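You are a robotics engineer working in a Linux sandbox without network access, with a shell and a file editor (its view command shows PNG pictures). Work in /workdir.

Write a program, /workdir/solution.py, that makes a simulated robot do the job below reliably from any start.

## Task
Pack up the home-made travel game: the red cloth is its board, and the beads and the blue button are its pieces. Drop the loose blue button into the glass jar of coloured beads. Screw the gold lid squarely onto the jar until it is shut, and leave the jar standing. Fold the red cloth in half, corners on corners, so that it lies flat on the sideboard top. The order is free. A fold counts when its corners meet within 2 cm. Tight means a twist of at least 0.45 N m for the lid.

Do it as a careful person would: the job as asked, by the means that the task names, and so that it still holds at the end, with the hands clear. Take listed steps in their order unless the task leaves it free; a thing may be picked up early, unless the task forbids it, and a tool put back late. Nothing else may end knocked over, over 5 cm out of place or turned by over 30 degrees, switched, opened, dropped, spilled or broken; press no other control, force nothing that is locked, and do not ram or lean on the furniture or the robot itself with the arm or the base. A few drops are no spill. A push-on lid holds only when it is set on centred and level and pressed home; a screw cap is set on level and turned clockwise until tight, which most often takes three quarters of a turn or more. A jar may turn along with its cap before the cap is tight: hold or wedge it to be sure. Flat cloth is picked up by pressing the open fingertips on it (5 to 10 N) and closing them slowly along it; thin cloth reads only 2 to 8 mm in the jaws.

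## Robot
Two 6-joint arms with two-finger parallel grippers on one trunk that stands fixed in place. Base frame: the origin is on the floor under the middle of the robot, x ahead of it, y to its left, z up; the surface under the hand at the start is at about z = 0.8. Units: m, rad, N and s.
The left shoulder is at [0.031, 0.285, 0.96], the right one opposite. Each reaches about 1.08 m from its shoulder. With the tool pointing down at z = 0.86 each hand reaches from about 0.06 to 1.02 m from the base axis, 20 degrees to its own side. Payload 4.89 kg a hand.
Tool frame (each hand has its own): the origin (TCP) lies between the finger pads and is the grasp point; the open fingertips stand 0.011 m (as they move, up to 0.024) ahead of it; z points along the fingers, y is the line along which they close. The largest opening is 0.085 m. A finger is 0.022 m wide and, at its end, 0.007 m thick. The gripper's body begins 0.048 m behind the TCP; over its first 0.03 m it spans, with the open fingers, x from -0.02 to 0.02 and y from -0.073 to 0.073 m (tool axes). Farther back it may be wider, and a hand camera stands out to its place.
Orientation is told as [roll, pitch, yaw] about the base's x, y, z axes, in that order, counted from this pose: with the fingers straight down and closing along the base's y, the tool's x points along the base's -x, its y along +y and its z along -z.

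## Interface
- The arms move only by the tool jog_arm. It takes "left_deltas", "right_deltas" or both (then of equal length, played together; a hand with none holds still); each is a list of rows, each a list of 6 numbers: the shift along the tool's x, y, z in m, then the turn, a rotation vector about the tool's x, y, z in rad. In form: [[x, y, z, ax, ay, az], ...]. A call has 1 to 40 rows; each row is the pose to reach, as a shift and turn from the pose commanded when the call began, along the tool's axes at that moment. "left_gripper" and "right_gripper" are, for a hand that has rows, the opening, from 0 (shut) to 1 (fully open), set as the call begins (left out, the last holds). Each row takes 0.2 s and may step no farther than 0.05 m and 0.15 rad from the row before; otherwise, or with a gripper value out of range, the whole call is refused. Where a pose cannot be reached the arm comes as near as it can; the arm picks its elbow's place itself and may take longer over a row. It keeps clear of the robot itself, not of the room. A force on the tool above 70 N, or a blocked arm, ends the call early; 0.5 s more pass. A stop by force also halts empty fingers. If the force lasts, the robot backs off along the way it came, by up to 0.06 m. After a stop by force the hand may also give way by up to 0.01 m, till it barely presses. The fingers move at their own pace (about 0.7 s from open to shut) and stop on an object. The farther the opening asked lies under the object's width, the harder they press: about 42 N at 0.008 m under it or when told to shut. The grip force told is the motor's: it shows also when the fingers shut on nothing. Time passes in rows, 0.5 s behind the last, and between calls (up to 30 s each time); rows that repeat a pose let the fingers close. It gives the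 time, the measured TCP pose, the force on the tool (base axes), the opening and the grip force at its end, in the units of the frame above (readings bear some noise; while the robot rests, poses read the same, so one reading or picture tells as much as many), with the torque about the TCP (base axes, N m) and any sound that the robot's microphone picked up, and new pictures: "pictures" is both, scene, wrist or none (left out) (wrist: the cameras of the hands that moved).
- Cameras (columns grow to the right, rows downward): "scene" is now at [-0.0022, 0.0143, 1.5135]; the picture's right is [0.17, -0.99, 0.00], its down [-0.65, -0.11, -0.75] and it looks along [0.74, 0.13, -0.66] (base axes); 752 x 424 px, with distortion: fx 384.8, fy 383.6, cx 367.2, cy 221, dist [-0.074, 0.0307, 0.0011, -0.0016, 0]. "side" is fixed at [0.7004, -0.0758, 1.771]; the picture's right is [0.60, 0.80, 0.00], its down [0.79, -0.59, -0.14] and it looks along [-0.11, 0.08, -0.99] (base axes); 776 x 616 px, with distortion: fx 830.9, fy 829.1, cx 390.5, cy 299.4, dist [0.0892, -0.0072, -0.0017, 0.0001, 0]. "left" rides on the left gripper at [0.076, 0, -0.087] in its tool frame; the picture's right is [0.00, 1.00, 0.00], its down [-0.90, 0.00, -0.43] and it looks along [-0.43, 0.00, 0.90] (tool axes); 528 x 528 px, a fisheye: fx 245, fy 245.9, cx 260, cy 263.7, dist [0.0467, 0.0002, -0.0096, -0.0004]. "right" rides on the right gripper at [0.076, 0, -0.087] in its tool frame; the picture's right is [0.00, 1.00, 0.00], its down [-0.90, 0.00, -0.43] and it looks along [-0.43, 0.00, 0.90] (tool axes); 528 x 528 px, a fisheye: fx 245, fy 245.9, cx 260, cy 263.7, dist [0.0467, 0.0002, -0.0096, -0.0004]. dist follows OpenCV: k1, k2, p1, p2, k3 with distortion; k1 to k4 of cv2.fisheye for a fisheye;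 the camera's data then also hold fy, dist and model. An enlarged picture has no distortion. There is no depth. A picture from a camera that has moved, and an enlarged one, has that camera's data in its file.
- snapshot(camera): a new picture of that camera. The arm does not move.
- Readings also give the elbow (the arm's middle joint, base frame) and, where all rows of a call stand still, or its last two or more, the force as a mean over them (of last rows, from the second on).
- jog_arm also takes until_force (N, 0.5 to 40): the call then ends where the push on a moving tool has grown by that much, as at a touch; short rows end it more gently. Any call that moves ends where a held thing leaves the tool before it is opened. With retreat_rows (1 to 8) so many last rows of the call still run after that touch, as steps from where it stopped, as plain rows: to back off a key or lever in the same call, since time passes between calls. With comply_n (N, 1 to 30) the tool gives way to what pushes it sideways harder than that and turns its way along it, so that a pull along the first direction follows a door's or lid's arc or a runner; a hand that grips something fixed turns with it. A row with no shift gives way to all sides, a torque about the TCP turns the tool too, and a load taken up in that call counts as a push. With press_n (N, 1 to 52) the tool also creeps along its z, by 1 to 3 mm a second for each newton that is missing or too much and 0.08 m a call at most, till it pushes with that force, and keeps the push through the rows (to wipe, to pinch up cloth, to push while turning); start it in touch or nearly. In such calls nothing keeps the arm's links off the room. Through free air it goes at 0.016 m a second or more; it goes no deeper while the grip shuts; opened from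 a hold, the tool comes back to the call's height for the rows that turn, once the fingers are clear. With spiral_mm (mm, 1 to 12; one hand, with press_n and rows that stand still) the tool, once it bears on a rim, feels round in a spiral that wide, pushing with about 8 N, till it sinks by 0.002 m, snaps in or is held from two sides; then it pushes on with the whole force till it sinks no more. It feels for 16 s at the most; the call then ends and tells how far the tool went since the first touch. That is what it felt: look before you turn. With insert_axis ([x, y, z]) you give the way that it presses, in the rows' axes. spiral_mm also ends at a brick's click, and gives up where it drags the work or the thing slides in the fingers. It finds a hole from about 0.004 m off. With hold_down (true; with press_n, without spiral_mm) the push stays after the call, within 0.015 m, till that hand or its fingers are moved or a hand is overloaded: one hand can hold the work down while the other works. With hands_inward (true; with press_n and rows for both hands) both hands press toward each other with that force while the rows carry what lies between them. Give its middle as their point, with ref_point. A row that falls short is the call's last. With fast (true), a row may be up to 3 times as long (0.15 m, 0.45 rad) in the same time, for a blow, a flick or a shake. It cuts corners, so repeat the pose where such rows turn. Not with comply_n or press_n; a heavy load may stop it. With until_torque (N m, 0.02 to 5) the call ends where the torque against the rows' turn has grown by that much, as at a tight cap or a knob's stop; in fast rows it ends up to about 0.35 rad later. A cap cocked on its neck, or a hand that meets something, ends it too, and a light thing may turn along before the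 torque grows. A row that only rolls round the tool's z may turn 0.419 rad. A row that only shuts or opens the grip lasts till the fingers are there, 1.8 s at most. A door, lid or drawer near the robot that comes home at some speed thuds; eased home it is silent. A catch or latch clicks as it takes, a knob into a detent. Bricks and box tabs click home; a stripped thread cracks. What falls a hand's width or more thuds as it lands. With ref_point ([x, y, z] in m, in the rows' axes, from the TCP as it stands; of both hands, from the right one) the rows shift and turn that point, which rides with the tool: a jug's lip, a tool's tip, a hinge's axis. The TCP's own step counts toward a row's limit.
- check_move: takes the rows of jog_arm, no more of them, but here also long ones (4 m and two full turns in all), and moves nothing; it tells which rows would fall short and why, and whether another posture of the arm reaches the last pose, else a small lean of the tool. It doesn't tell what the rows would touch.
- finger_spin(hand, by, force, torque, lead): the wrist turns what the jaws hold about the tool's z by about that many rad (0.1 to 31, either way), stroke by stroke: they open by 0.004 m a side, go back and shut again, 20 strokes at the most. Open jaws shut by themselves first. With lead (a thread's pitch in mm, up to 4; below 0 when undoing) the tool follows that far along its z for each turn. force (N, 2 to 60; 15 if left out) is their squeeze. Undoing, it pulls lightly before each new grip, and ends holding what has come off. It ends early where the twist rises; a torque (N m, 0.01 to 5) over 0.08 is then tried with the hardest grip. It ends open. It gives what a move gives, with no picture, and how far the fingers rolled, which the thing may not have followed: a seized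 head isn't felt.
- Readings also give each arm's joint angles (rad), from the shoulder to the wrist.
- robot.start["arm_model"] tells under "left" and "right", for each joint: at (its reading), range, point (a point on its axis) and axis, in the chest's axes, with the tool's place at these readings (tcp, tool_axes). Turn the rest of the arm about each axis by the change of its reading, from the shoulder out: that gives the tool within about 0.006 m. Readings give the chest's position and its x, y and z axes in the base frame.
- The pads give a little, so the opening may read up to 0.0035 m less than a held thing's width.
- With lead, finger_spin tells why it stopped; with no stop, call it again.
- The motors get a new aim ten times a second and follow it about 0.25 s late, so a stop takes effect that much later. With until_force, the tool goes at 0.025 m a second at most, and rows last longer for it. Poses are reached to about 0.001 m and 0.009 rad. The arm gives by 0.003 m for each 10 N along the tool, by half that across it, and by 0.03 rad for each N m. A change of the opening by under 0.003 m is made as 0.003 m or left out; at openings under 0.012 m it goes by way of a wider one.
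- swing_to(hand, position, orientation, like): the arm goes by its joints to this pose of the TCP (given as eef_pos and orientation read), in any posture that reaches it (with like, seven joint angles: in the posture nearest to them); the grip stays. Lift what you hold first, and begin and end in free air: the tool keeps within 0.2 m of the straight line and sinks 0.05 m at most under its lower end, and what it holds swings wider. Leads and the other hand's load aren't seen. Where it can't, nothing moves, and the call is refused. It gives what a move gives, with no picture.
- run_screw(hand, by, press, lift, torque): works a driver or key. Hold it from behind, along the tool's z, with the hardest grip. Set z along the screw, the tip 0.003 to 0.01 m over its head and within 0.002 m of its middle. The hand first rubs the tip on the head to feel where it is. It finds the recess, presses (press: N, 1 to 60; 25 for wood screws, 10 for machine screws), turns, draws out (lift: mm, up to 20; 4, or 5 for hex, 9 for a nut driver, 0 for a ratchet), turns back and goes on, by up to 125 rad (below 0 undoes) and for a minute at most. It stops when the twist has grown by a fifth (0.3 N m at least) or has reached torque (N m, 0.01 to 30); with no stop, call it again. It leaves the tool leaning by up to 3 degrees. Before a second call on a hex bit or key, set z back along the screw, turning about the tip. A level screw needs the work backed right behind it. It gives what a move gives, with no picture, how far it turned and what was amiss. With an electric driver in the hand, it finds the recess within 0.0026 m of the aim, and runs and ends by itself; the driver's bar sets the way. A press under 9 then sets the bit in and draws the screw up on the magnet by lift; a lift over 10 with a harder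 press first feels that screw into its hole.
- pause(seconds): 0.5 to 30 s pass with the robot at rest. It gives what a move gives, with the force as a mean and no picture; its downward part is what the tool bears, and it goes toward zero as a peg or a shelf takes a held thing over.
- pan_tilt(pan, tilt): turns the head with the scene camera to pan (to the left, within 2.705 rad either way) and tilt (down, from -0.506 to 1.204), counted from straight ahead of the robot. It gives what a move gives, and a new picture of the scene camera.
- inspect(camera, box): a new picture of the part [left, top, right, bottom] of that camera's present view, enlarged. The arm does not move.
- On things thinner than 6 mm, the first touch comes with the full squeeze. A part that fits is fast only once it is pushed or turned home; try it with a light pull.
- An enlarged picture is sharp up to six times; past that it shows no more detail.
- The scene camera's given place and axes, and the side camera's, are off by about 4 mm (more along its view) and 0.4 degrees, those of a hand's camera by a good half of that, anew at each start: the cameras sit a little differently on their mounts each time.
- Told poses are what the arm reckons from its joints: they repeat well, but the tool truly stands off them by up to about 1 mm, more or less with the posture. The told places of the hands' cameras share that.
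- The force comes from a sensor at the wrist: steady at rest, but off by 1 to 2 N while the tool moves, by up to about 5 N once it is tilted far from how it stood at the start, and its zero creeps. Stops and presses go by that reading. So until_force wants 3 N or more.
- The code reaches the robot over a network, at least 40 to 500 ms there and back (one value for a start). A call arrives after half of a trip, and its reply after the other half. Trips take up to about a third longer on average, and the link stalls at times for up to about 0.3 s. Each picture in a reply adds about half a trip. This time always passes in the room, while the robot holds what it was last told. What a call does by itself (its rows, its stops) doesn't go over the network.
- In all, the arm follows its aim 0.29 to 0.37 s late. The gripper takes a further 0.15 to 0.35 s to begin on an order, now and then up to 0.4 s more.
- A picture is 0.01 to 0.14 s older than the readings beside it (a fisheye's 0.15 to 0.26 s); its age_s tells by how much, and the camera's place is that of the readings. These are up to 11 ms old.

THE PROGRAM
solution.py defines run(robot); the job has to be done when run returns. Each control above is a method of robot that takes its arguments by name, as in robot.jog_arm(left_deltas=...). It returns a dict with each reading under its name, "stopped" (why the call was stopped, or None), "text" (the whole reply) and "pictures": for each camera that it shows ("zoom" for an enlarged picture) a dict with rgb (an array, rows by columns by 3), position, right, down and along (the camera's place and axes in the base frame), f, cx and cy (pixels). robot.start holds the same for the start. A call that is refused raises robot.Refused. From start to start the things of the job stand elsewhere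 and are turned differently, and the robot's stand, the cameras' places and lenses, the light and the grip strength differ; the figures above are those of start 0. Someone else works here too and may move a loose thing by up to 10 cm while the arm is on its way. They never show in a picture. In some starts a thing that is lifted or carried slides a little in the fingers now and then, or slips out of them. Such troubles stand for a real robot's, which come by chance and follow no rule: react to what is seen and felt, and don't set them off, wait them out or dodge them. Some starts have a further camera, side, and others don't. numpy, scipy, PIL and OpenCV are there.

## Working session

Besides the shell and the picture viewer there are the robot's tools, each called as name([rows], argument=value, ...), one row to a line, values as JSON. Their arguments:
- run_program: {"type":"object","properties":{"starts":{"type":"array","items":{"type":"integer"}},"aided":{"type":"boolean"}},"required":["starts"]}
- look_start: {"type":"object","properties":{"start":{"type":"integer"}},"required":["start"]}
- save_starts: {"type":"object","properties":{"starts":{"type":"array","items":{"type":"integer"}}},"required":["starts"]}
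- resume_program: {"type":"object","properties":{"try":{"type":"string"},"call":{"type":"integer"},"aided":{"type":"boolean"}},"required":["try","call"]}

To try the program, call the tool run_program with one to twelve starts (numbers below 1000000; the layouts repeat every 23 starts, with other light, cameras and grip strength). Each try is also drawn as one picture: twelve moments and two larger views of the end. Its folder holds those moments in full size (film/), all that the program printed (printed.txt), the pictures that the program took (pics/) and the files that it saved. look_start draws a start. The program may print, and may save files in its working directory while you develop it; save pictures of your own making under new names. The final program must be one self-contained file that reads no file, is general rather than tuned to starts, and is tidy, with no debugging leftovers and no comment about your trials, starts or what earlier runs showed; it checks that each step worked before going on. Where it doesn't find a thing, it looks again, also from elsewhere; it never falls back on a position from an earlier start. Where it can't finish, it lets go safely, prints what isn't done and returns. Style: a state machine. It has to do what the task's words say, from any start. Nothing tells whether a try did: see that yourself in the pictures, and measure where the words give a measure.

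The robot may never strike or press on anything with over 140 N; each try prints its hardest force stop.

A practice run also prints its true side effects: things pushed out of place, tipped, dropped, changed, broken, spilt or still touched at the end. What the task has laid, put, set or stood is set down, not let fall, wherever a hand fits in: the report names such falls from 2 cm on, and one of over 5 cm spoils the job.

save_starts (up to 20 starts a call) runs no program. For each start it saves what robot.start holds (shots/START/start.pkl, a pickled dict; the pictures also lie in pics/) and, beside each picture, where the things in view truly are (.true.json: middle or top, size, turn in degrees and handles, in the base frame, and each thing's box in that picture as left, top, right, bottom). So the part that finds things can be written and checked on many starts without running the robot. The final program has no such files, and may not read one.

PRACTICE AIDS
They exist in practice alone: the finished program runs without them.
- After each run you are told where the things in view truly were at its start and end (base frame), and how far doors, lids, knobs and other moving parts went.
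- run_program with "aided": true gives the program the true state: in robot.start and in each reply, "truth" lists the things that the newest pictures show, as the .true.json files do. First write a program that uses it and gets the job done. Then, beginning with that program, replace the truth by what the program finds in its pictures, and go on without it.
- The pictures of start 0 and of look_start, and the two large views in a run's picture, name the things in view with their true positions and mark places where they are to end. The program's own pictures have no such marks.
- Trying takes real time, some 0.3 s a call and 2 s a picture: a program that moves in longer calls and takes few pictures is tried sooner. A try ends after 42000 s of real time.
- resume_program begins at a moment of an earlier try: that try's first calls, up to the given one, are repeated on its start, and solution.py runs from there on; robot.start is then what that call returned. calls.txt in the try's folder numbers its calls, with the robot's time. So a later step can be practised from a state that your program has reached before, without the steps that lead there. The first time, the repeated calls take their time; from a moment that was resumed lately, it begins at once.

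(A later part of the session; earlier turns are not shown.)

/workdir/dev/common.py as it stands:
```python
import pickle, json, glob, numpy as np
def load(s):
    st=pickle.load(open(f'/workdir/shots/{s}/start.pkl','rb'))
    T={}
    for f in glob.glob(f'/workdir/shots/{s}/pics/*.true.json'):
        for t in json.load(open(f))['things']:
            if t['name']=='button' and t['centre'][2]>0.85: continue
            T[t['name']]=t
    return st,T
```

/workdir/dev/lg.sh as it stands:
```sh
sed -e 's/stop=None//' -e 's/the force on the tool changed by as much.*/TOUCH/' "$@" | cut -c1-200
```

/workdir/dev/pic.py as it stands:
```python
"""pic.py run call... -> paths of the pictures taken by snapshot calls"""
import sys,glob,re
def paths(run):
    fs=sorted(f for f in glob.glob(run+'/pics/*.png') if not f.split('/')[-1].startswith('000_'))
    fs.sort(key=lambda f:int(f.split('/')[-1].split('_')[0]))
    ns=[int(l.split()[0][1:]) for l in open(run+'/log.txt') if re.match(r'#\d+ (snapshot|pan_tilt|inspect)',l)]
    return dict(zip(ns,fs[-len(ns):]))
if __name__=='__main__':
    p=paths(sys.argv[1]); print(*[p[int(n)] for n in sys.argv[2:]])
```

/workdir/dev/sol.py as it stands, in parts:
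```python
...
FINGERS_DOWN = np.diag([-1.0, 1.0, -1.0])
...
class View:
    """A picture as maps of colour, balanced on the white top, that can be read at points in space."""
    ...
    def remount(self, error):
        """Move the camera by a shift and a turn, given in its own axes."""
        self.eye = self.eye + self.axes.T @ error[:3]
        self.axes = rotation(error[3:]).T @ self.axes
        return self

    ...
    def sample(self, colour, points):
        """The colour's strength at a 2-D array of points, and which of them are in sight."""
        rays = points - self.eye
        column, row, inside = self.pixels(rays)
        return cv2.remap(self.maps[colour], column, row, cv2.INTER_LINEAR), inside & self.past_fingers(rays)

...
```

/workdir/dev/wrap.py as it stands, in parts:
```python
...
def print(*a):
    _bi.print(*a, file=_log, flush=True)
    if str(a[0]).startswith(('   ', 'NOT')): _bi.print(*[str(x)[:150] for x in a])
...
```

View /tmp/m.png

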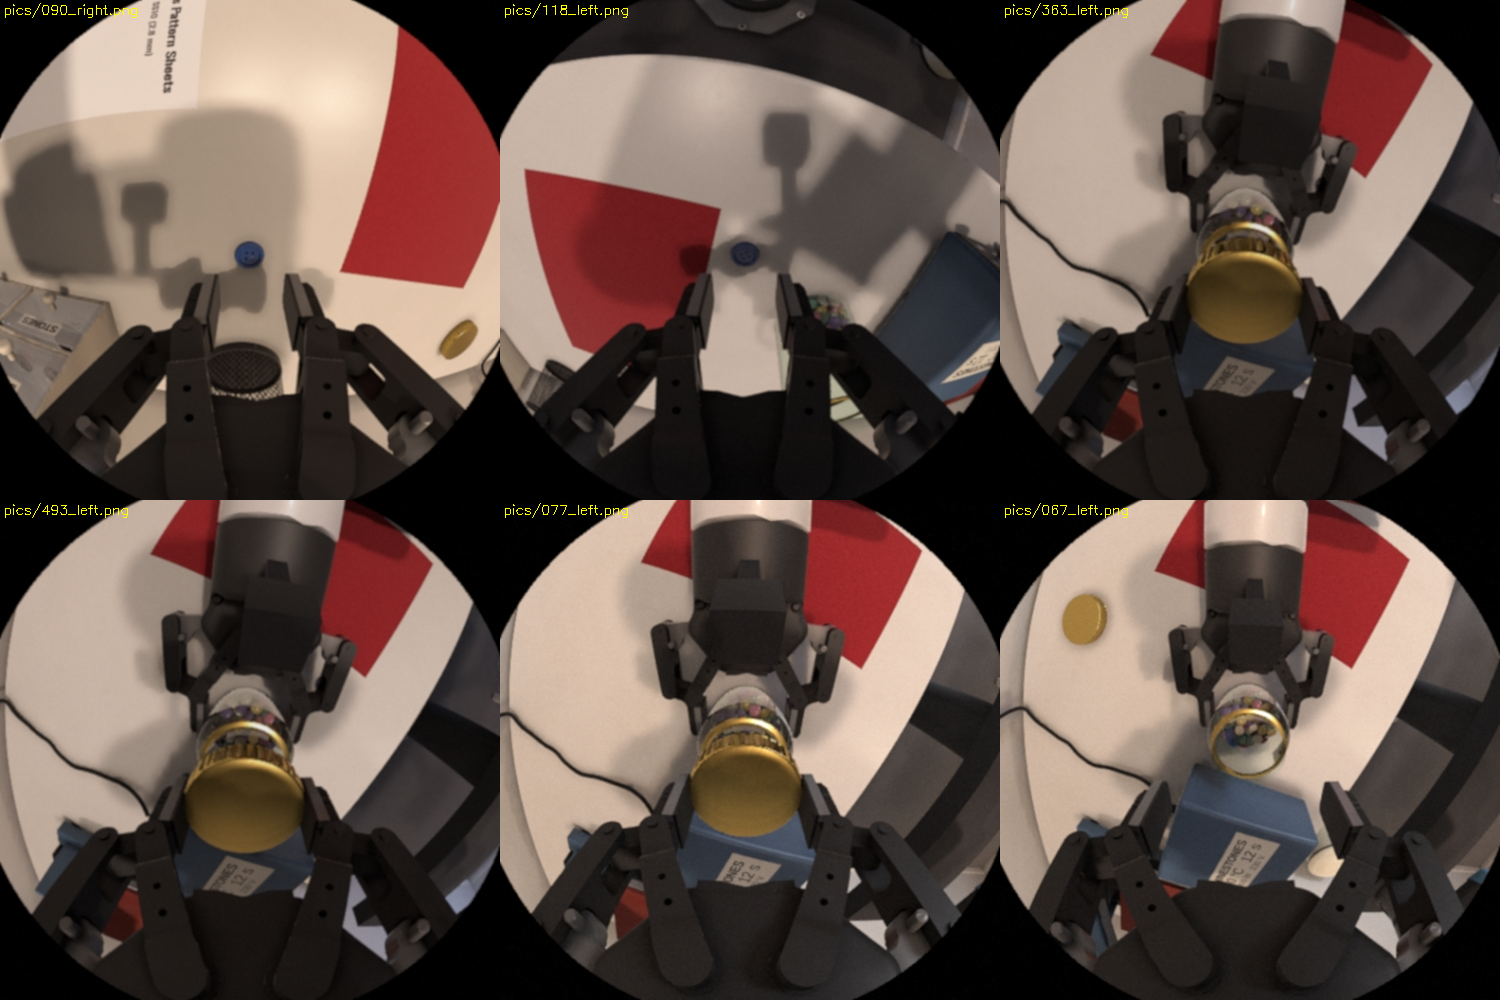

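```bash
cd /workdir && for r in 0 5 17; do grep -B3 'DBG lid' runs/013_start$r/log.txt | grep -v snapshot | sed -e "s/.*('lid'/('lid'/" | grep -v '^--' | paste - - - | cut -c1-220; done; sh dev/lg.sh runs/013_start17/log.txt | grep -v "snapshot\|'left_gripper': 1.0, 'right" | awk '/draw_button_out/{p=1} /pinch_cloth/{p=0} p' | sed -e "s/('red patch.*801)//" | uniq | cut -c1-180
```

```text
#58 133.9 l n24  p[0.5887, 0.1725, 0.9397] o[-0.005, -0.002, 1.958] F[-0.9, -0.4, -0.2] T0.01 w0.0604 g41.3 	('lid', [0.59, 0.171, 0.926], 0)	DBG lid in hand [-0.0007 -0.0004] 0.36666666666666664
#97 230.6 l n24  p[0.5883, 0.1715, 0.9405] o[0.0, -0.005, 1.962] F[-0.7, 0.3, -0.1] T0.01 w0.06 g41.6 	('lid', [0.589, 0.171, 0.926], 0)	DBG lid in hand [ 0.0004 -0.0022] 0.3
#136 329.0 l n35  p[0.5869, 0.172, 0.9392] o[-0.007, 0.002, 1.957] F[-1.5, -0.7, 1.0] T0.03 w0.06 g41.5 	('lid', [0.588, 0.172, 0.925], 1)	DBG lid in hand [-0.0001 -0.0005] 0.3333333333333333
#175 429.6 l n35  p[0.5858, 0.1708, 0.9405] o[0.0, 0.0, 1.958] F[-0.7, -1.4, 1.2] T0.01 w0.06 g41.6 	('lid', [0.587, 0.17, 0.927], 0)	DBG lid in hand [ 0.     -0.0016] 0.31666666666666665
#214 531.6 l n39  p[0.5864, 0.171, 0.9407] o[-0.002, -0.004, 1.962] F[-2.5, -0.2, 0.9] T0.01 w0.06 g41.3 	('lid', [0.587, 0.171, 0.926], 0)	DBG lid in hand [ 0.0009 -0.0026] 0.31666666666666665
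#253 629.5 l n34  p[0.5843, 0.1722, 0.9404] o[-0.004, 0.005, 1.953] F[-1.7, -0.4, 0.9] T0.02 w0.06 g41.1 	('lid', [0.585, 0.172, 0.927], 1)	DBG lid in hand [ 0.     -0.0003] 0.35
#236 432.2 l n10  p[0.6916, 0.1723, 0.9417] o[0.002, 0.003, 2.026] F[0.5, -0.2, 0.2] T0.03 w0.0605 g32.4 	('lid', [0.692, 0.172, 0.928], 1)	DBG lid in hand [0.0003 0.0001] 0.38333333333333336
#277 536.3 l n10  p[0.6912, 0.1721, 0.9407] o[0.0, -0.002, 2.028] F[0.6, -0.6, 0.3] T0.02 w0.0601 g33.2 	('lid', [0.691, 0.173, 0.927], 0)	DBG lid in hand [0.0007 0.    ] 0.31666666666666665
#318 639.4 l n3  p[0.6917, 0.1725, 0.9408] o[0.0, 0.002, 2.025] F[0.2, -0.8, 0.5] T0.01 w0.0601 g33.8 	('lid', [0.692, 0.171, 0.927], 0)	DBG lid in hand [ 0.0007 -0.0004] 0.38333333333333336
#359 741.8 l n9  p[0.692, 0.1724, 0.9407] o[0.003, -0.002, 2.028] F[0.2, -0.4, 0.4] T0.02 w0.0601 g33.6 	('lid', [0.692, 0.173, 0.926], 0)	DBG lid in hand [0.0006 0.0001] 0.3333333333333333
#400 844.1 l n3  p[0.6909, 0.1729, 0.9409] o[0.002, -0.002, 2.023] F[-0.1, 0.0, 0.5] T0.02 w0.0601 g33.2 	('lid', [0.691, 0.173, 0.929], 1)	DBG lid in hand [-0.0006  0.0018] 0.3333333333333333
#441 945.9 l n3  p[0.6914, 0.1728, 0.9407] o[-0.002, 0.0, 2.025] F[0.3, -0.4, 0.5] T0.02 w0.0601 g32.6 	('lid', [0.691, 0.172, 0.933], 1)	DBG lid in hand [-0.0028  0.0056] 0.21666666666666667
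#125 242.5 l n24  p[0.5936, 0.1726, 0.9416] o[0.009, 0.002, 1.963] F[0.4, 0.4, 0.8] T0.01 w0.0605 g25.0 	('lid', [0.593, 0.173, 0.927], 1)	DBG lid in hand [-0.0003 -0.0005] 0.4166666666666667
40 s: draw_button_out
#25 46.1 r n26 {'right_gripper': 0.0} p[0.8061, -0.2432, 0.911] o[0.572, 0.185, -2.04] F[-0.6, 0.2, -0.2] T0.02 w0.0 g20.1 
  TRUE ('button', [0.868, -0.268, 0.802], 0) ('bead jar', [0.595, 0.172, 0.854], 0)  ('lid',
#27 50.7 r n10 {'until_force': 6} p[0.8631, -0.2569, 0.8347] o[0.572, 0.185, -2.051] F[-0.8, 0.4, 1.1] T-0.01 w0.0 g19.7 
#28 52.5 r n5 {'until_force': 3} p[0.8628, -0.2572, 0.8268] o[0.572, 0.183, -2.049] F[-0.3, 1.2, 1.6] T-0.06 w0.0 g20.4 STOP stopped in row 5 (right hand): TOUCH
#29 58.8 r n28  p[0.7273, -0.1902, 0.8781] o[0.572, 0.185, -2.051] F[-0.6, -0.1, -0.1] T0.0 w0.0 g20.3 
  TRUE ('button', [0.755, -0.206, 0.802], 0) ('bead jar', [0.595, 0.172, 0.854], 0)  ('lid',
    the button is not to be seen where it was
59 s: recover
#31 60.3 r n1 {'right_gripper': 0.141} p[0.7273, -0.1902, 0.8781] o[0.572, 0.185, -2.051] F[-0.2, 0.0, 0.5] T0.0 w0.0119 g0.1 
#32 62.3 r n7  p[0.6594, -0.1757, 1.0004] o[0.572, 0.185, -2.049] F[-0.4, 0.4, -0.6] T-0.04 w0.0119 g0.1 
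62 s: survey
  TRUE ('button', [0.755, -0.206, 0.802], 0) ('bead jar', [0.595, 0.172, 0.854], 0)  ('lid',
80 s: choose
DBG {'jar': array([0.5957, 0.171 ]), 'lid': array([0.8198, 0.1282]), 'button': array([ 0.7539, -0.2065]), 'pen pot': array([ 0.856 , -0.1804])} {'box': array([ 0.8525, -0.409 ]), '
80 s: pick_button
#45 85.0 l n15  p[0.3299, 0.2802, 1.0994] o[-0.002, -0.002, 0.0] F[0.2, -0.2, 0.3] T0.0 w0.0851 g0.1 
#46 90.2 r n19 {'right_gripper': 0.424} p[0.7536, -0.2065, 0.924] o[-0.005, 0.003, -0.422] F[-0.8, 0.1, 0.2] T0.02 w0.0364 g0.1 
  TRUE ('button', [0.755, -0.206, 0.802], 0) ('bead jar', [0.595, 0.172, 0.854], 0)  ('lid',
#48 93.7 r n7 {'until_force': 8} p[0.7533, -0.2047, 0.8653] o[-0.002, -0.004, -0.423] F[0.3, -0.2, 0.5] T0.01 w0.0364 g0.0 
  TRUE ('button', [0.755, -0.206, 0.802], 0) ('bead jar', [0.595, 0.172, 0.854], 0)  ('lid',
#50 96.1 r n5 {'until_force': 8} p[0.7535, -0.205, 0.8284] o[0.005, 0.004, -0.422] F[0.2, -0.2, 0.6] T0.02 w0.0364 g0.0 
#51 97.7 r n5 {'until_force': 4} p[0.7537, -0.2047, 0.8229] o[0.005, 0.004, -0.422] F[0.3, 0.1, 0.9] T0.02 w0.0364 g0.1 STOP stopped in row 5 (right hand): TOUCH
#52 98.5 r n1  p[0.7539, -0.2049, 0.8249] o[0.005, 0.004, -0.422] F[-0.2, -0.3, -0.1] T0.02 w0.0364 g0.1 
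#53 100.0 r n1 {'right_gripper': 0.0} p[0.7539, -0.2048, 0.8253] o[0.005, 0.002, -0.422] F[-0.1, 0.0, 1.0] T0.02 w0.022 g24.7 
100 s: drop_button
#54 105.7 r n37  p[0.7322, 0.1663, 0.8437] o[0.035, -0.213, 0.482] F[-0.2, 0.6, -0.6] T-0.01 w0.0 g20.1 STOP stopped in row 24 (right hand): the held thing left the tool; the comma
    a move was stopped: stopped in row 24 (right hand): the held thing left the tool; the commanded pose is now the measured one
106 s: recover
#55 107.2 r n1 {'right_gripper': 0.141} p[0.7321, 0.1661, 0.8441] o[0.035, -0.213, 0.482] F[-0.6, 0.4, -0.1] T-0.02 w0.0119 g0.0 
#56 109.5 r n8  p[0.7052, 0.1461, 0.9997] o[0.035, -0.213, 0.482] F[-0.5, 0.7, 0.4] T-0.04 w0.0119 g0.0 
110 s: survey
  TRUE ('button', [0.739, 0.164, 0.802], 0) ('bead jar', [0.595, 0.172, 0.854], 0)  ('lid', 
125 s: choose
DBG {'jar': array([0.5958, 0.1707]), 'lid': array([0.8198, 0.1282]), 'button': array([0.7391, 0.1624]), 'pen pot': array([ 0.8581, -0.1798])} {'box': array([ 0.8525, -0.409 ]), 'pr
125 s: pick_button
#69 130.7 r n15  p[0.3296, -0.2801, 1.1005] o[-0.001, 0.0, -0.002] F[-0.1, 0.3, 0.0] T-0.01 w0.0851 g0.1 
#70 134.6 l n13 {'left_gripper': 0.424} p[0.7397, 0.1623, 0.9252] o[-0.001, -0.002, -0.428] F[0.1, -0.2, 0.7] T0.01 w0.0364 g0.1 
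  TRUE ('button', [0.739, 0.164, 0.802], 0) ('bead jar', [0.595, 0.172, 0.854], 0)  ('lid', 
#72 138.0 l n8 {'until_force': 8} p[0.7388, 0.1632, 0.8648] o[-0.002, -0.002, -0.419] F[-0.8, 0.2, 0.8] T0.01 w0.0364 g0.1 
  TRUE ('button', [0.739, 0.164, 0.802], 0) ('bead jar', [0.595, 0.172, 0.854], 0)  ('lid', 
#74 140.5 l n5 {'until_force': 8} p[0.7387, 0.1641, 0.8284] o[0.005, 0.003, -0.419] F[-0.4, -0.4, 0.7] T0.0 w0.0364 g0.0 
#75 142.0 l n5 {'until_force': 4} p[0.7384, 0.164, 0.8227] o[0.005, 0.003, -0.419] F[-0.7, 0.4, 1.0] T0.01 w0.0364 g0.3 STOP stopped in row 5 (left hand): TOUCH
#76 142.9 l n1  p[0.7385, 0.1642, 0.8245] o[0.005, 0.003, -0.419] F[-0.3, 0.0, 0.0] T0.0 w0.0364 g0.1 
#77 144.4 l n1 {'left_gripper': 0.0} p[0.7385, 0.1642, 0.8248] o[0.005, 0.003, -0.419] F[0.3, 0.2, 1.2] T0.0 w0.022 g24.7 
144 s: drop_button
#78 146.6 l n17  p[0.69, 0.1657, 0.8594] o[0.012, -0.093, -0.351] F[1.1, -0.3, 0.0] T-0.02 w0.0 g20.2 STOP stopped in row 6 (left hand): the held thing left the tool; the commanded
    a move was stopped: stopped in row 6 (left hand): the held thing left the tool; the commanded pose is now the measured one
147 s: recover
#79 147.8 l n1 {'left_gripper': 0.141} p[0.6896, 0.1656, 0.8595] o[0.014, -0.093, -0.35] F[0.7, -0.5, 0.2] T-0.02 w0.0119 g0.1 
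#80 150.1 l n8  p[0.6767, 0.1683, 1.0002] o[0.014, -0.093, -0.35] F[0.4, 0.1, 0.2] T-0.03 w0.0119 g0.0 
150 s: survey
  TRUE ('button', [0.722, 0.165, 0.802], 0) ('bead jar', [0.595, 0.172, 0.854], 0)  ('lid', 
165 s: choose
DBG {'jar': array([0.5958, 0.1713]), 'lid': array([0.8201, 0.1287]), 'button': array([0.722, 0.163]), 'pen pot': array([ 0.8571, -0.18  ])} {'box': array([ 0.8525, -0.409 ]), 'pres
165 s: pick_button
#93 170.9 r n15  p[0.3305, -0.2796, 1.1002] o[-0.002, 0.003, 0.0] F[0.2, 0.8, 0.4] T0.02 w0.0851 g0.1 
#94 174.6 l n11 {'left_gripper': 0.424} p[0.7215, 0.1632, 0.9253] o[-0.002, -0.002, -0.689] F[-0.1, 0.5, 0.2] T0.0 w0.0364 g0.0 
  TRUE ('button', [0.722, 0.165, 0.802], 0) ('bead jar', [0.595, 0.172, 0.854], 0)  ('lid', 
#96 178.1 l n8 {'until_force': 8} p[0.7217, 0.164, 0.8644] o[-0.002, -0.002, -0.689] F[0.0, -0.1, 0.8] T0.03 w0.0364 g0.2 
  TRUE ('button', [0.722, 0.165, 0.802], 0) ('bead jar', [0.595, 0.172, 0.854], 0)  ('lid', 
#98 180.7 l n5 {'until_force': 8} p[0.7218, 0.1649, 0.8293] o[0.003, 0.004, -0.689] F[-0.2, 0.3, 0.8] T0.0 w0.0364 g0.1 
#99 182.2 l n5 {'until_force': 4} p[0.7218, 0.1649, 0.8227] o[0.003, 0.004, -0.689] F[-0.5, 0.4, 1.0] T0.0 w0.0367 g0.1 STOP stopped in row 5 (left hand): TOUCH
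#100 183.1 l n1  p[0.7218, 0.1651, 0.8246] o[0.003, 0.004, -0.689] F[-0.1, 0.3, 0.5] T0.0 w0.0367 g0.0 
#101 184.4 l n1 {'left_gripper': 0.0} p[0.7218, 0.1651, 0.8249] o[0.003, 0.004, -0.689] F[0.1, 0.5, 1.2] T-0.01 w0.0217 g25.2 
184 s: drop_button
#102 189.5 l n19  p[0.6099, 0.1699, 0.9701] o[0.002, -0.248, -0.236] F[1.1, -0.5, -0.4] T0.0 w0.0217 g24.7 
  TRUE ('button', [0.617, 0.169, 0.948], 15) ('bead jar', [0.595, 0.172, 0.854], 0)  ('lid',
#104 190.7 l n2  p[0.5909, 0.1732, 0.9443] o[0.002, -0.248, -0.236] F[0.9, -0.9, 0.5] T0.03 w0.0217 g25.0 
#105 193.0 l n8 {'until_force': 4} p[0.5908, 0.1731, 0.9265] o[0.002, -0.248, -0.236] F[0.4, -0.4, 0.8] T0.01 w0.0217 g25.2 
#106 194.6 l n3 {'left_gripper': 0.318} p[0.5907, 0.1732, 0.9267] o[-0.007, -0.251, -0.234] F[0.1, -0.7, 0.9] T0.01 w0.0273 g0.2 
#107 195.9 l n3  p[0.5905, 0.1725, 0.9704] o[0.002, -0.246, -0.227] F[0.8, 0.0, -0.4] T-0.02 w0.0273 g0.1 
#108 199.2 l n13  p[0.6025, 0.2323, 0.9697] o[-0.255, 0.006, 1.367] F[0.9, -0.6, -0.2] T0.0 w0.0273 g0.0 
  TRUE ('button', [0.615, 0.165, 0.836], 154) ('bead jar', [0.595, 0.173, 0.854], 0)  ('lid'
DBG blue 289
199 s: choose
DBG {'jar': array([0.5959, 0.1719]), 'lid': array([0.8201, 0.1287]), 'pen pot': array([ 0.8571, -0.18  ])} {'box': array([ 0.8525, -0.409 ]), 'press': array([0.56 , 0.331]), 'wall'
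199 s: bring_lid
199 s: hold_jar
#110 203.2 l n16  p[0.3298, 0.281, 1.1003] o[0.002, 0.0, -0.002] F[0.2, 0.0, 0.3] T-0.01 w0.0273 g0.1 
#111 208.3 r n22 {'right_gripper': 1.0} p[0.6267, 0.0915, 0.9997] o[0.0, 1.328, -1.206] F[1.4, 1.4, -2.8] T0.28 w0.0851 g0.1 
#112 210.0 r n4  p[0.6264, 0.092, 0.8756] o[0.002, 1.328, -1.204] F[1.6, 0.8, -2.6] T0.31 w0.0847 g0.1 
#113 211.9 r n3 {'until_force': 8} p[0.6265, 0.0921, 0.8468] o[0.002, 1.328, -1.204] F[1.3, 0.3, -1.8] T0.26 w0.0847 g0.0 
#114 216.8 l n18 {'left_gripper': 1.0} p[0.5957, 0.1714, 0.9698] o[0.004, 0.0, 1.963] F[-0.3, 0.1, 0.4] T0.01 w0.0851 g0.0 
  TRUE ('button', [0.614, 0.165, 0.836], 155) ('bead jar', [0.595, 0.173, 0.854], 0)  ('lid'
#116 220.9 r n9 {'until_force': 6} p[0.5969, 0.1645, 0.836] o[0.0, 1.327, -1.206] F[1.3, 1.0, -2.9] T0.25 w0.0847 g0.0 
#117 223.0 r n1 {'right_gripper': 0.0} p[0.5969, 0.1645, 0.8362] o[-0.005, 1.32, -1.211] F[1.8, 0.9, -2.5] T0.27 w0.0693 g24.5 
  TRUE ('button', [0.613, 0.165, 0.836], 155) ('bead jar', [0.593, 0.173, 0.854], 0)  ('lid'
223 s: pick_lid
#119 227.8 l n20 {'left_gripper': 1.0} p[0.8188, 0.1282, 0.9219] o[0.004, 0.0, -0.166] F[0.0, 0.4, 0.5] T-0.01 w0.0851 g0.2 
  TRUE ('button', [0.613, 0.165, 0.836], 154) ('bead jar', [0.593, 0.173, 0.854], 0)  ('lid'
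#121 231.2 l n8 {'until_force': 8} p[0.8201, 0.1282, 0.8616] o[-0.003, -0.003, -0.166] F[-0.5, 0.4, 0.8] T0.02 w0.0851 g0.1 
  TRUE ('button', [0.613, 0.165, 0.836], 154) ('bead jar', [0.593, 0.173, 0.854], 0)  ('lid'
#123 233.8 l n6 {'until_force': 8} p[0.8202, 0.1293, 0.8213] o[-0.003, -0.003, -0.166] F[-0.7, -0.5, 1.0] T0.0 w0.0851 g0.0 
#124 235.9 l n1 {'left_gripper': 0.0} p[0.82, 0.1296, 0.8217] o[0.002, -0.002, -0.166] F[-0.1, 0.2, 0.8] T-0.01 w0.0605 g25.1 
236 s: seat_lid
#125 242.5 l n24  p[0.5936, 0.1726, 0.9416] o[0.009, 0.002, 1.963] F[0.4, 0.4, 0.8] T0.01 w0.0605 g25.0 
  TRUE ('button', [0.612, 0.165, 0.836], 153) ('bead jar', [0.593, 0.173, 0.854], 0)  ('lid'
DBG lid in hand [-0.0003 -0.0005] 0.4166666666666667
#127 243.6 l n1  p[0.5935, 0.1726, 0.9407] o[-0.003, -0.004, 1.963] F[0.1, -0.1, 0.8] T-0.01 w0.0605 g24.7 
#128 246.2 l n11 {'until_force': 3} p[0.5935, 0.1724, 0.9211] o[-0.003, -0.004, 1.963] F[0.1, -0.4, 0.8] T0.02 w0.0605 g24.6 STOP stopped in row 10 (left hand): TOUCH
246 s: screw_lid
#129 247.5 l n1 {'left_gripper': 0.824} p[0.5936, 0.1724, 0.9211] o[-0.003, -0.004, 1.963] F[0.1, 0.1, 0.4] T0.02 w0.0703 g0.1 
#130 248.3 l n1  p[0.5935, 0.1725, 0.9211] o[0.0, 0.005, 1.964] F[-0.3, 0.0, 0.7] T0.01 w0.0703 g0.1 
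#131 249.2 l n1 {'until_force': 6} p[0.5937, 0.1715, 0.9212] o[-0.004, -0.004, 1.972] F[0.1, 0.3, 0.5] T0.0 w0.0703 g0.1 
#132 251.1 l n1 {'left_gripper': 0.0} p[0.5937, 0.1715, 0.9213] o[-0.005, -0.004, 1.968] F[0.7, 0.2, -0.3] T0.0 w0.0605 g24.9 
#133 253.6 l n9 {'press_n': 6, 'until_torque': 0.25} p[0.5932, 0.1714, 0.9208] o[-0.004, -0.003, 1.171] F[-1.4, 0.2, 5.0] T0.06 w0.0605 g24.4 
#134 256.1 l n9 {'press_n': 6, 'until_torque': 0.25} p[0.5929, 0.1716, 0.9203] o[-0.003, -0.005, 0.372] F[-2.0, 1.6, 6.6] T0.06 w0.0605 g24.8 
#135 258.5 l n9 {'press_n': 6, 'until_torque': 0.25} p[0.593, 0.1718, 0.9199] o[0.002, -0.005, -0.43] F[-2.0, 1.9, 8.0] T0.01 w0.0605 g24.4 
#136 261.0 l n9 {'press_n': 6, 'until_torque': 0.25} p[0.5937, 0.1725, 0.9196] o[0.0, -0.002, -1.229] F[-1.0, 2.0, 6.9] T0.05 w0.0605 g24.9 
#137 263.5 l n9 {'press_n': 6, 'until_torque': 0.25} p[0.594, 0.1724, 0.9191] o[-0.002, 0.002, -2.03] F[2.1, 1.8, 6.3] T0.07 w0.0605 g24.2 
#138 265.2 l n1 {'left_gripper': 0.824} p[0.5941, 0.1724, 0.9191] o[-0.004, 0.002, -2.03] F[-0.1, 0.1, 0.2] T0.0 w0.0707 g0.0 
#139 271.9 l n30  p[0.5927, 0.1714, 0.9163] o[-0.004, 0.0, 1.967] F[-0.4, 0.2, -0.1] T0.0 w0.0707 g0.0 
#140 272.7 l n1 {'until_force': 6} p[0.5924, 0.1722, 0.9188] o[-0.004, 0.0, 1.963] F[-0.8, 0.1, -0.4] T-0.01 w0.0707 g0.0 
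#141 275.0 l n1 {'left_gripper': 0.0} p[0.5929, 0.1724, 0.9193] o[-0.005, 0.004, 1.958] F[2.1, 1.5, -0.2] T0.03 w0.0605 g24.3 
#142 276.7 l n9 {'press_n': 6, 'until_torque': 0.25} p[0.5933, 0.1722, 0.9192] o[-0.006, -0.002, 1.567] F[-0.9, 2.3, 0.2] T-0.42 w0.0605 g24.6 STOP stopped in row 6 (left hand): th
277 s: tighten_lid
#143 277.8 l n2  p[0.5934, 0.1722, 0.9192] o[-0.007, -0.002, 1.559] F[0.4, 0.8, 0.0] T-0.07 w0.0605 g24.1 
#144 278.8 l n2  p[0.5937, 0.172, 0.9193] o[-0.007, 0.0, 1.545] F[0.3, -0.7, 0.7] T0.33 w0.0605 g25.1 
#145 279.9 l n2  p[0.5939, 0.1718, 0.9193] o[-0.007, 0.002, 1.52] F[0.5, -1.2, 0.3] T0.41 w0.0605 g24.4 
#146 281.0 l n2  p[0.594, 0.1718, 0.9193] o[-0.007, 0.002, 1.5] F[-0.1, -0.4, 0.7] T0.5 w0.0605 g24.6 
#147 282.1 l n2  p[0.5941, 0.1717, 0.9192] o[-0.007, 0.002, 1.476] F[0.6, -0.7, 0.4] T0.54 w0.0605 g24.7 
#148 283.1 l n2  p[0.594, 0.1718, 0.9193] o[-0.007, 0.002, 1.454] F[1.6, -1.8, -0.2] T0.57 w0.0605 g24.7 
#149 284.2 l n2  p[0.5941, 0.1717, 0.9192] o[-0.009, 0.002, 1.429] F[0.8, -1.3, 0.1] T0.61 w0.0605 g24.8 
#150 285.3 l n2  p[0.594, 0.1716, 0.9192] o[-0.007, -0.002, 1.405] F[1.3, -2.0, -0.1] T0.65 w0.0605 g24.5 
#151 286.3 l n2  p[0.594, 0.172, 0.9193] o[-0.009, 0.002, 1.381] F[0.9, -3.7, -0.4] T0.69 w0.0605 g24.6 
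    twist 0.69 N m, drawn down by 1.5 mm
#152 287.6 l n1 {'left_gripper': 0.824} p[0.5932, 0.1719, 0.919] o[-0.009, 0.0, 1.36] F[-0.3, 0.5, 0.0] T-0.02 w0.0703 g0.0 
#153 289.3 l n5  p[0.5939, 0.172, 0.9789] o[-0.009, 0.0, 1.36] F[0.1, 0.0, -0.7] T0.0 w0.0703 g0.2 
  TRUE ('button', [0.612, 0.164, 0.835], 157) ('bead jar', [0.593, 0.173, 0.854], 0)  ('lid'
#155 292.9 l n14  p[0.33, 0.28, 1.1011] o[0.002, 0.0, -0.004] F[0.3, 0.0, -0.2] T0.0 w0.0703 g0.1 
#156 294.2 r n1 {'right_gripper': 1.0} p[0.5967, 0.1639, 0.8364] o[-0.005, 1.318, -1.218] F[1.7, 0.7, -2.1] T0.31 w0.0851 g0.1 
#157 297.1 r n11  p[0.624, 0.0913, 0.9996] o[0.005, 1.326, -1.202] F[1.6, 1.1, -3.5] T0.32 w0.0851 g0.0 
297 s: choose
DBG {'jar': array([0.5932, 0.1716]), 'pen pot': array([ 0.8571, -0.18  ])} {'box': array([ 0.8525, -0.409 ]), 'press': array([0.56 , 0.331]), 'wall': array([1.4575, 0.    ])} {'lef
```

```bash
cd /workdir && cat dev/t2.py; cat dev/t1.py | head -40; cat runs/013_start0/pics/077_left.json; ls runs/013_start17/*.pkl runs/013_start0/*.pkl
```

```text
import pickle,time,sys
import sol
from sol import *
from common import load
np.set_printoptions(precision=3,suppress=True,linewidth=200)
class R: pass
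class Stop(Exception): pass
def mkjob(s):
    st,T=load(s); r=R(); r.start=st; j=Job(r); c=np.array(T['red patch']['centre'][:2]); C=np.array(T['red patch']['own_corners'])[:,:2]
    j.cloth=Cloth({'left':C[3],'right':C[0]},{'left':C[2],'right':C[1]},CLOTH_AREA)
    j.places={'jar':np.array(T['bead jar']['centre'][:2]),'button':np.array(T['button']['centre'][:2]),'lid':c+[.2,.15],'pen pot':c+[.24,-.16]}
    sol.find_drawer_box=lambda *a:c+[0.235,-0.39]; sol.find_control_box=lambda *a:c+[-0.065,0.35]; sol.find_back_edge=lambda *a:c[0]+0.306
    j.note_fixtures([], (c,c)); return j,c
def fmt(j,name,ch,places):
    if ch is None: return 'NONE'
    g=GRIPS[name]; cl=room(ch[0],[p for xy in places for p in way_in(grip_pose(g,xy,*ch[1:]))],hand_outline(g.opening),j.solids(but=name))
    return f"{ch[0][0]} t{ch[1]:.1f} p{ch[2]} c{cl*1e3:.0f}"
def drag(j):
    def tr(g,o):
        (h,p),=g.items(); p=p.backed(-.1); raise Stop(f"DRAG {h[0]} t{p.twist:.1f} l{p.lean[:2]} c{1e3*room(h,way_in(p),hand_outline(0),j.solids(but='button')):.0f}")
    j.arms.travel=tr; j.make_way_for=lambda h:0
    try: j.draw_button_out()
    except Stop as e: return str(e)
def dry(j,c):
    out=[]
    def pick(name,ch):
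        out.append(name[:3]+' '+fmt(j,name,ch,[j.places[name]]))
        if ch is None: raise Setback('nogrip')
        j.load=Load(ch[0],name,grip_pose(GRIPS[name],j.places[name],*ch[1:]),j.places.pop(name))
    def carry(goal):
        hand,name,gr,xy=j.load; g=GRIPS[name]
        o=np.vstack([hand_outline(np.mean(g.widths)),(standing_outline(g,xy)-gr.tcp)@gr.axes])
        w=low_way(hand,gr,goal,gr.tcp[2]+0.01,o,j.solids())
        out.append('NOWAY' if w is None else f"h{1e3*max(p.tcp[2]-gr.tcp[2] for p in w):.0f}")
    def put(xy):
        carry(j.load.pose.shifted(xy-j.load.xy).raised(.01)); out.append(f'->{xy-c} |'); j.places[j.load.name]=xy; j.load=None
    j.pick,j.put=pick,put
    try:
        j.goal=JAR_OUT; j.bring_jar(); jar=j.places['jar']
        if j.pick_button()==j.draw_button_out: out.append(drag(j)); 
        else: tw=bearing(j.load.hand,jar); carry(Pose(over(jar+0.02*heading(tw),.147),tw).pitched(.25,tw).backed(.0238))
        j.places.pop('button',None); out.append('|')
        j.bring_lid(); j.jar_held=True; j.pick_lid(); carry(turning_pose(jar,LID_SEATED+.02)); j.jar_held=False
        out.append('| f%.0f'%(1e3*min(room(h,fold_way(j.cloth,h)+[fold_way(j.cloth,h)[6].raised(.08)],hand_outline(PINCH),j.solids()) for h in SIDE)))
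        cl=j.cloth; j.cloth=Cloth(cl.near,{h:(cl.near[h]+cl.far[h])/2 for h in SIDE},0); j.done.add(FOLDED); j.return_jar(); out[-1]='d%.0f'%(1e3*np.linalg.norm(j.places['jar']-j.jar_home))
    except Setback as e: out.append('FAIL '+str(e))
    return ' '.join(out)
if __name__=='__main__':
    for s in range(23):
        t=time.time(); print(s,dry(*mkjob(s)),'%.0fs'%(time.time()-t))
import pickle,time,sys
from sol import *
from common import load
np.set_printoptions(precision=1,suppress=True,linewidth=200)
class R: pass
def mk(o,h): return View(o['pictures'][h],Rotation.from_euler('xyz',o[h+'_orientation']).as_matrix()@FINGERS_DOWN,o[h+'_width'])
bad=[]
for s in range(32):
    st,T=load(s); c=find_cloth([View(st['pictures']['scene'])],(np.array([0.3,-0.7]),np.array([1.1,0.7])),0.004)
    bad.append(None if c is None else int(1e3*np.linalg.norm(c.middle-T['red patch']['centre'][:2])))
print(bad)
for s in [2,3,4,5,7,8,9,11,15,16,17,18]:
    d=pickle.load(open(f'/workdir/runs/012_start{s}/survey.pkl','rb')); T=d['T']; st,_=load(s)
    r=R(); r.start=st; j=Job(r); c=np.array(T['red patch']['centre'][:2]); t=time.time()
    views=[(h,mk(o,h)) for o in d['o'] for h in SIDE]; area=c+[-0.21,-0.55],c+[0.38,0.5]
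    j.note_round_things(views,area); vs=[v for _,v in views]; j.note_fixtures(vs,area); cl=find_cloth(vs,around(c,0.28),0.002)
    e=lambda n,m:(j.places[n]-T[m]['centre'][:2])*1e3 if n in j.places else None
    f=lambda n,x:(j.fixtures[n][0].xy-x)*1e3 if n in j.fixtures else None
    print(s,e('jar','bead jar'),e('lid','lid'),e('button','button'),e('pen pot','pen pot'),f('box',c+[0.229,-0.39]),f('press',c+[-0.07,0.34]),f('wall',[c[0]+0.834,0]),(cl.middle-c)*1e3,round(time.time()-t,1))
{"position": [0.6175, 0.1019, 1.0274], "right": [-0.9255, -0.3787, -0.005], "down": [-0.3437, 0.8342, 0.4314], "along": [-0.1592, 0.4011, -0.9022], "f": 245.0, "cx": 260.0, "cy": 263.7, "fy": 245.9, "dist": [0.0467, 0.0002, -0.0096, -0.0004], "model": "fisheye", "age_s": 0.184}runs/013_start0/state12.pkl
runs/013_start0/state120.pkl
runs/013_start0/state159.pkl
runs/013_start0/state198.pkl
runs/013_start0/state237.pkl
runs/013_start0/state24.pkl
runs/013_start0/state276.pkl
runs/013_start0/state295.pkl
runs/013_start0/state314.pkl
runs/013_start0/state333.pkl
runs/013_start0/state352.pkl
runs/013_start0/state371.pkl
runs/013_start0/state390.pkl
runs/013_start0/state402.pkl
runs/013_start0/state43.pkl
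runs/013_start0/state81.pkl
runs/013_start17/state109.pkl
runs/013_start17/state12.pkl
runs/013_start17/state157.pkl
runs/013_start17/state176.pkl
runs/013_start17/state195.pkl
runs/013_start17/state214.pkl
runs/013_start17/state233.pkl
runs/013_start17/state24.pkl
runs/013_start17/state252.pkl
runs/013_start17/state271.pkl
runs/013_start17/state283.pkl
runs/013_start17/state44.pkl
runs/013_start17/state68.pkl
runs/013_start17/state92.pkl
```

```bash
cd /workdir/dev && cat > views.py <<'E'
import re,json,glob,pickle,cv2,numpy as np
from sol import *
from pic import paths
def getview(run,n,mount=True):
    run='/workdir/runs/'+run; f=paths(run)[n]; cam=json.load(open(f[:-4]+'.json')); cam['rgb']=cv2.imread(f)[...,::-1].copy()
    hand='left' if 'left' in f else 'right'; L=open(run+'/log.txt').read().split('\n'); truth=None
    for i,l in enumerate(L):
        m=re.match(r'#(\d+) [\d.]+ '+hand[0]+r' n.* p(\[.*?\]) o(\[.*?\]) F.* w([\d.]+) ',l)
        if m and int(m.group(1))<n: p,o,w=np.array(eval(m.group(2))),eval(m.group(3)),float(m.group(4))
        if l.startswith(f'#{n} snapshot') and L[i+1].startswith('  TRUE'): truth={t[0]:t[1:] for t in eval('['+L[i+1][7:].replace(') (','),(')+']')}
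    v=View(cam,Rotation.from_euler('xyz',o).as_matrix()@FINGERS_DOWN,w)
    st=[int(re.search(r'state(\d+)',x).group(1)) for x in glob.glob(run+'/state*.pkl')]; st=[s for s in st if s<n]
    v.state=pickle.load(open(f'{run}/state{max(st)}.pkl','rb')) if st else None
    if st and mount: v.remount(v.state['mounts'][hand])
    v.tcp=p; v.truth=truth; v.hand=hand
    return v
def calls_before(run,tag):
    out=[];last=None
    for l in open('/workdir/runs/'+run+'/log.txt'):
        m=re.match(r'#(\d+) snapshot',l)
        if m: last=int(m.group(1))
        if l.startswith(tag): out.append(last)
    return out
E
cat > t3.py <<'E'
from views import *
ims=[]
for r in ('013_start0','013_start5','013_start17'):
    for n in calls_before(r,'DBG lid')[-4:]:
        v=getview(r,n); ax=v.tool_axes
        g=np.arange(-0.05,0.05,0.0004); X,Y=np.meshgrid(g,g,indexing='ij')
        P=v.tcp-X[...,None]*ax[:,0]+Y[...,None]*ax[:,1]+0.0065*ax[:,2]
        val,seen=v.sample('gold',P); im=np.clip(val*600+80,0,255).astype(np.uint8); im=cv2.merge([im,im,im]); im[~seen,0]=160
        cv2.circle(im,(125,125),int(0.0305/0.0004),(0,0,255),1); ims.append(im)
        print(r,n,(ax.T@(np.array(v.truth['lid'][0])-v.tcp)*1e3).round(1))
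ims+= [ims[0]*0]*(-len(ims)%5)
cv2.imwrite('/tmp/m.png',np.vstack([np.hstack(ims[i:i+5]) for i in range(0,len(ims),5)]))
E
python3 t3.py
```

```text
013_start0 137 [ 0.4 -0.9 14.2]
013_start0 176 [ 1.2 -0.8 13.5]
013_start0 215 [ 0.3 -0.5 14.7]
013_start0 254 [ 0.4 -0.5 13.4]
013_start5 319 [ 1.5  0.4 13.8]
013_start5 360 [-0.5 -0.3 14.7]
013_start5 401 [-0.  -0.2 11.9]
013_start5 442 [0.5 0.7 7.7]
013_start17 126 [-0.6  0.3 14.6]
```

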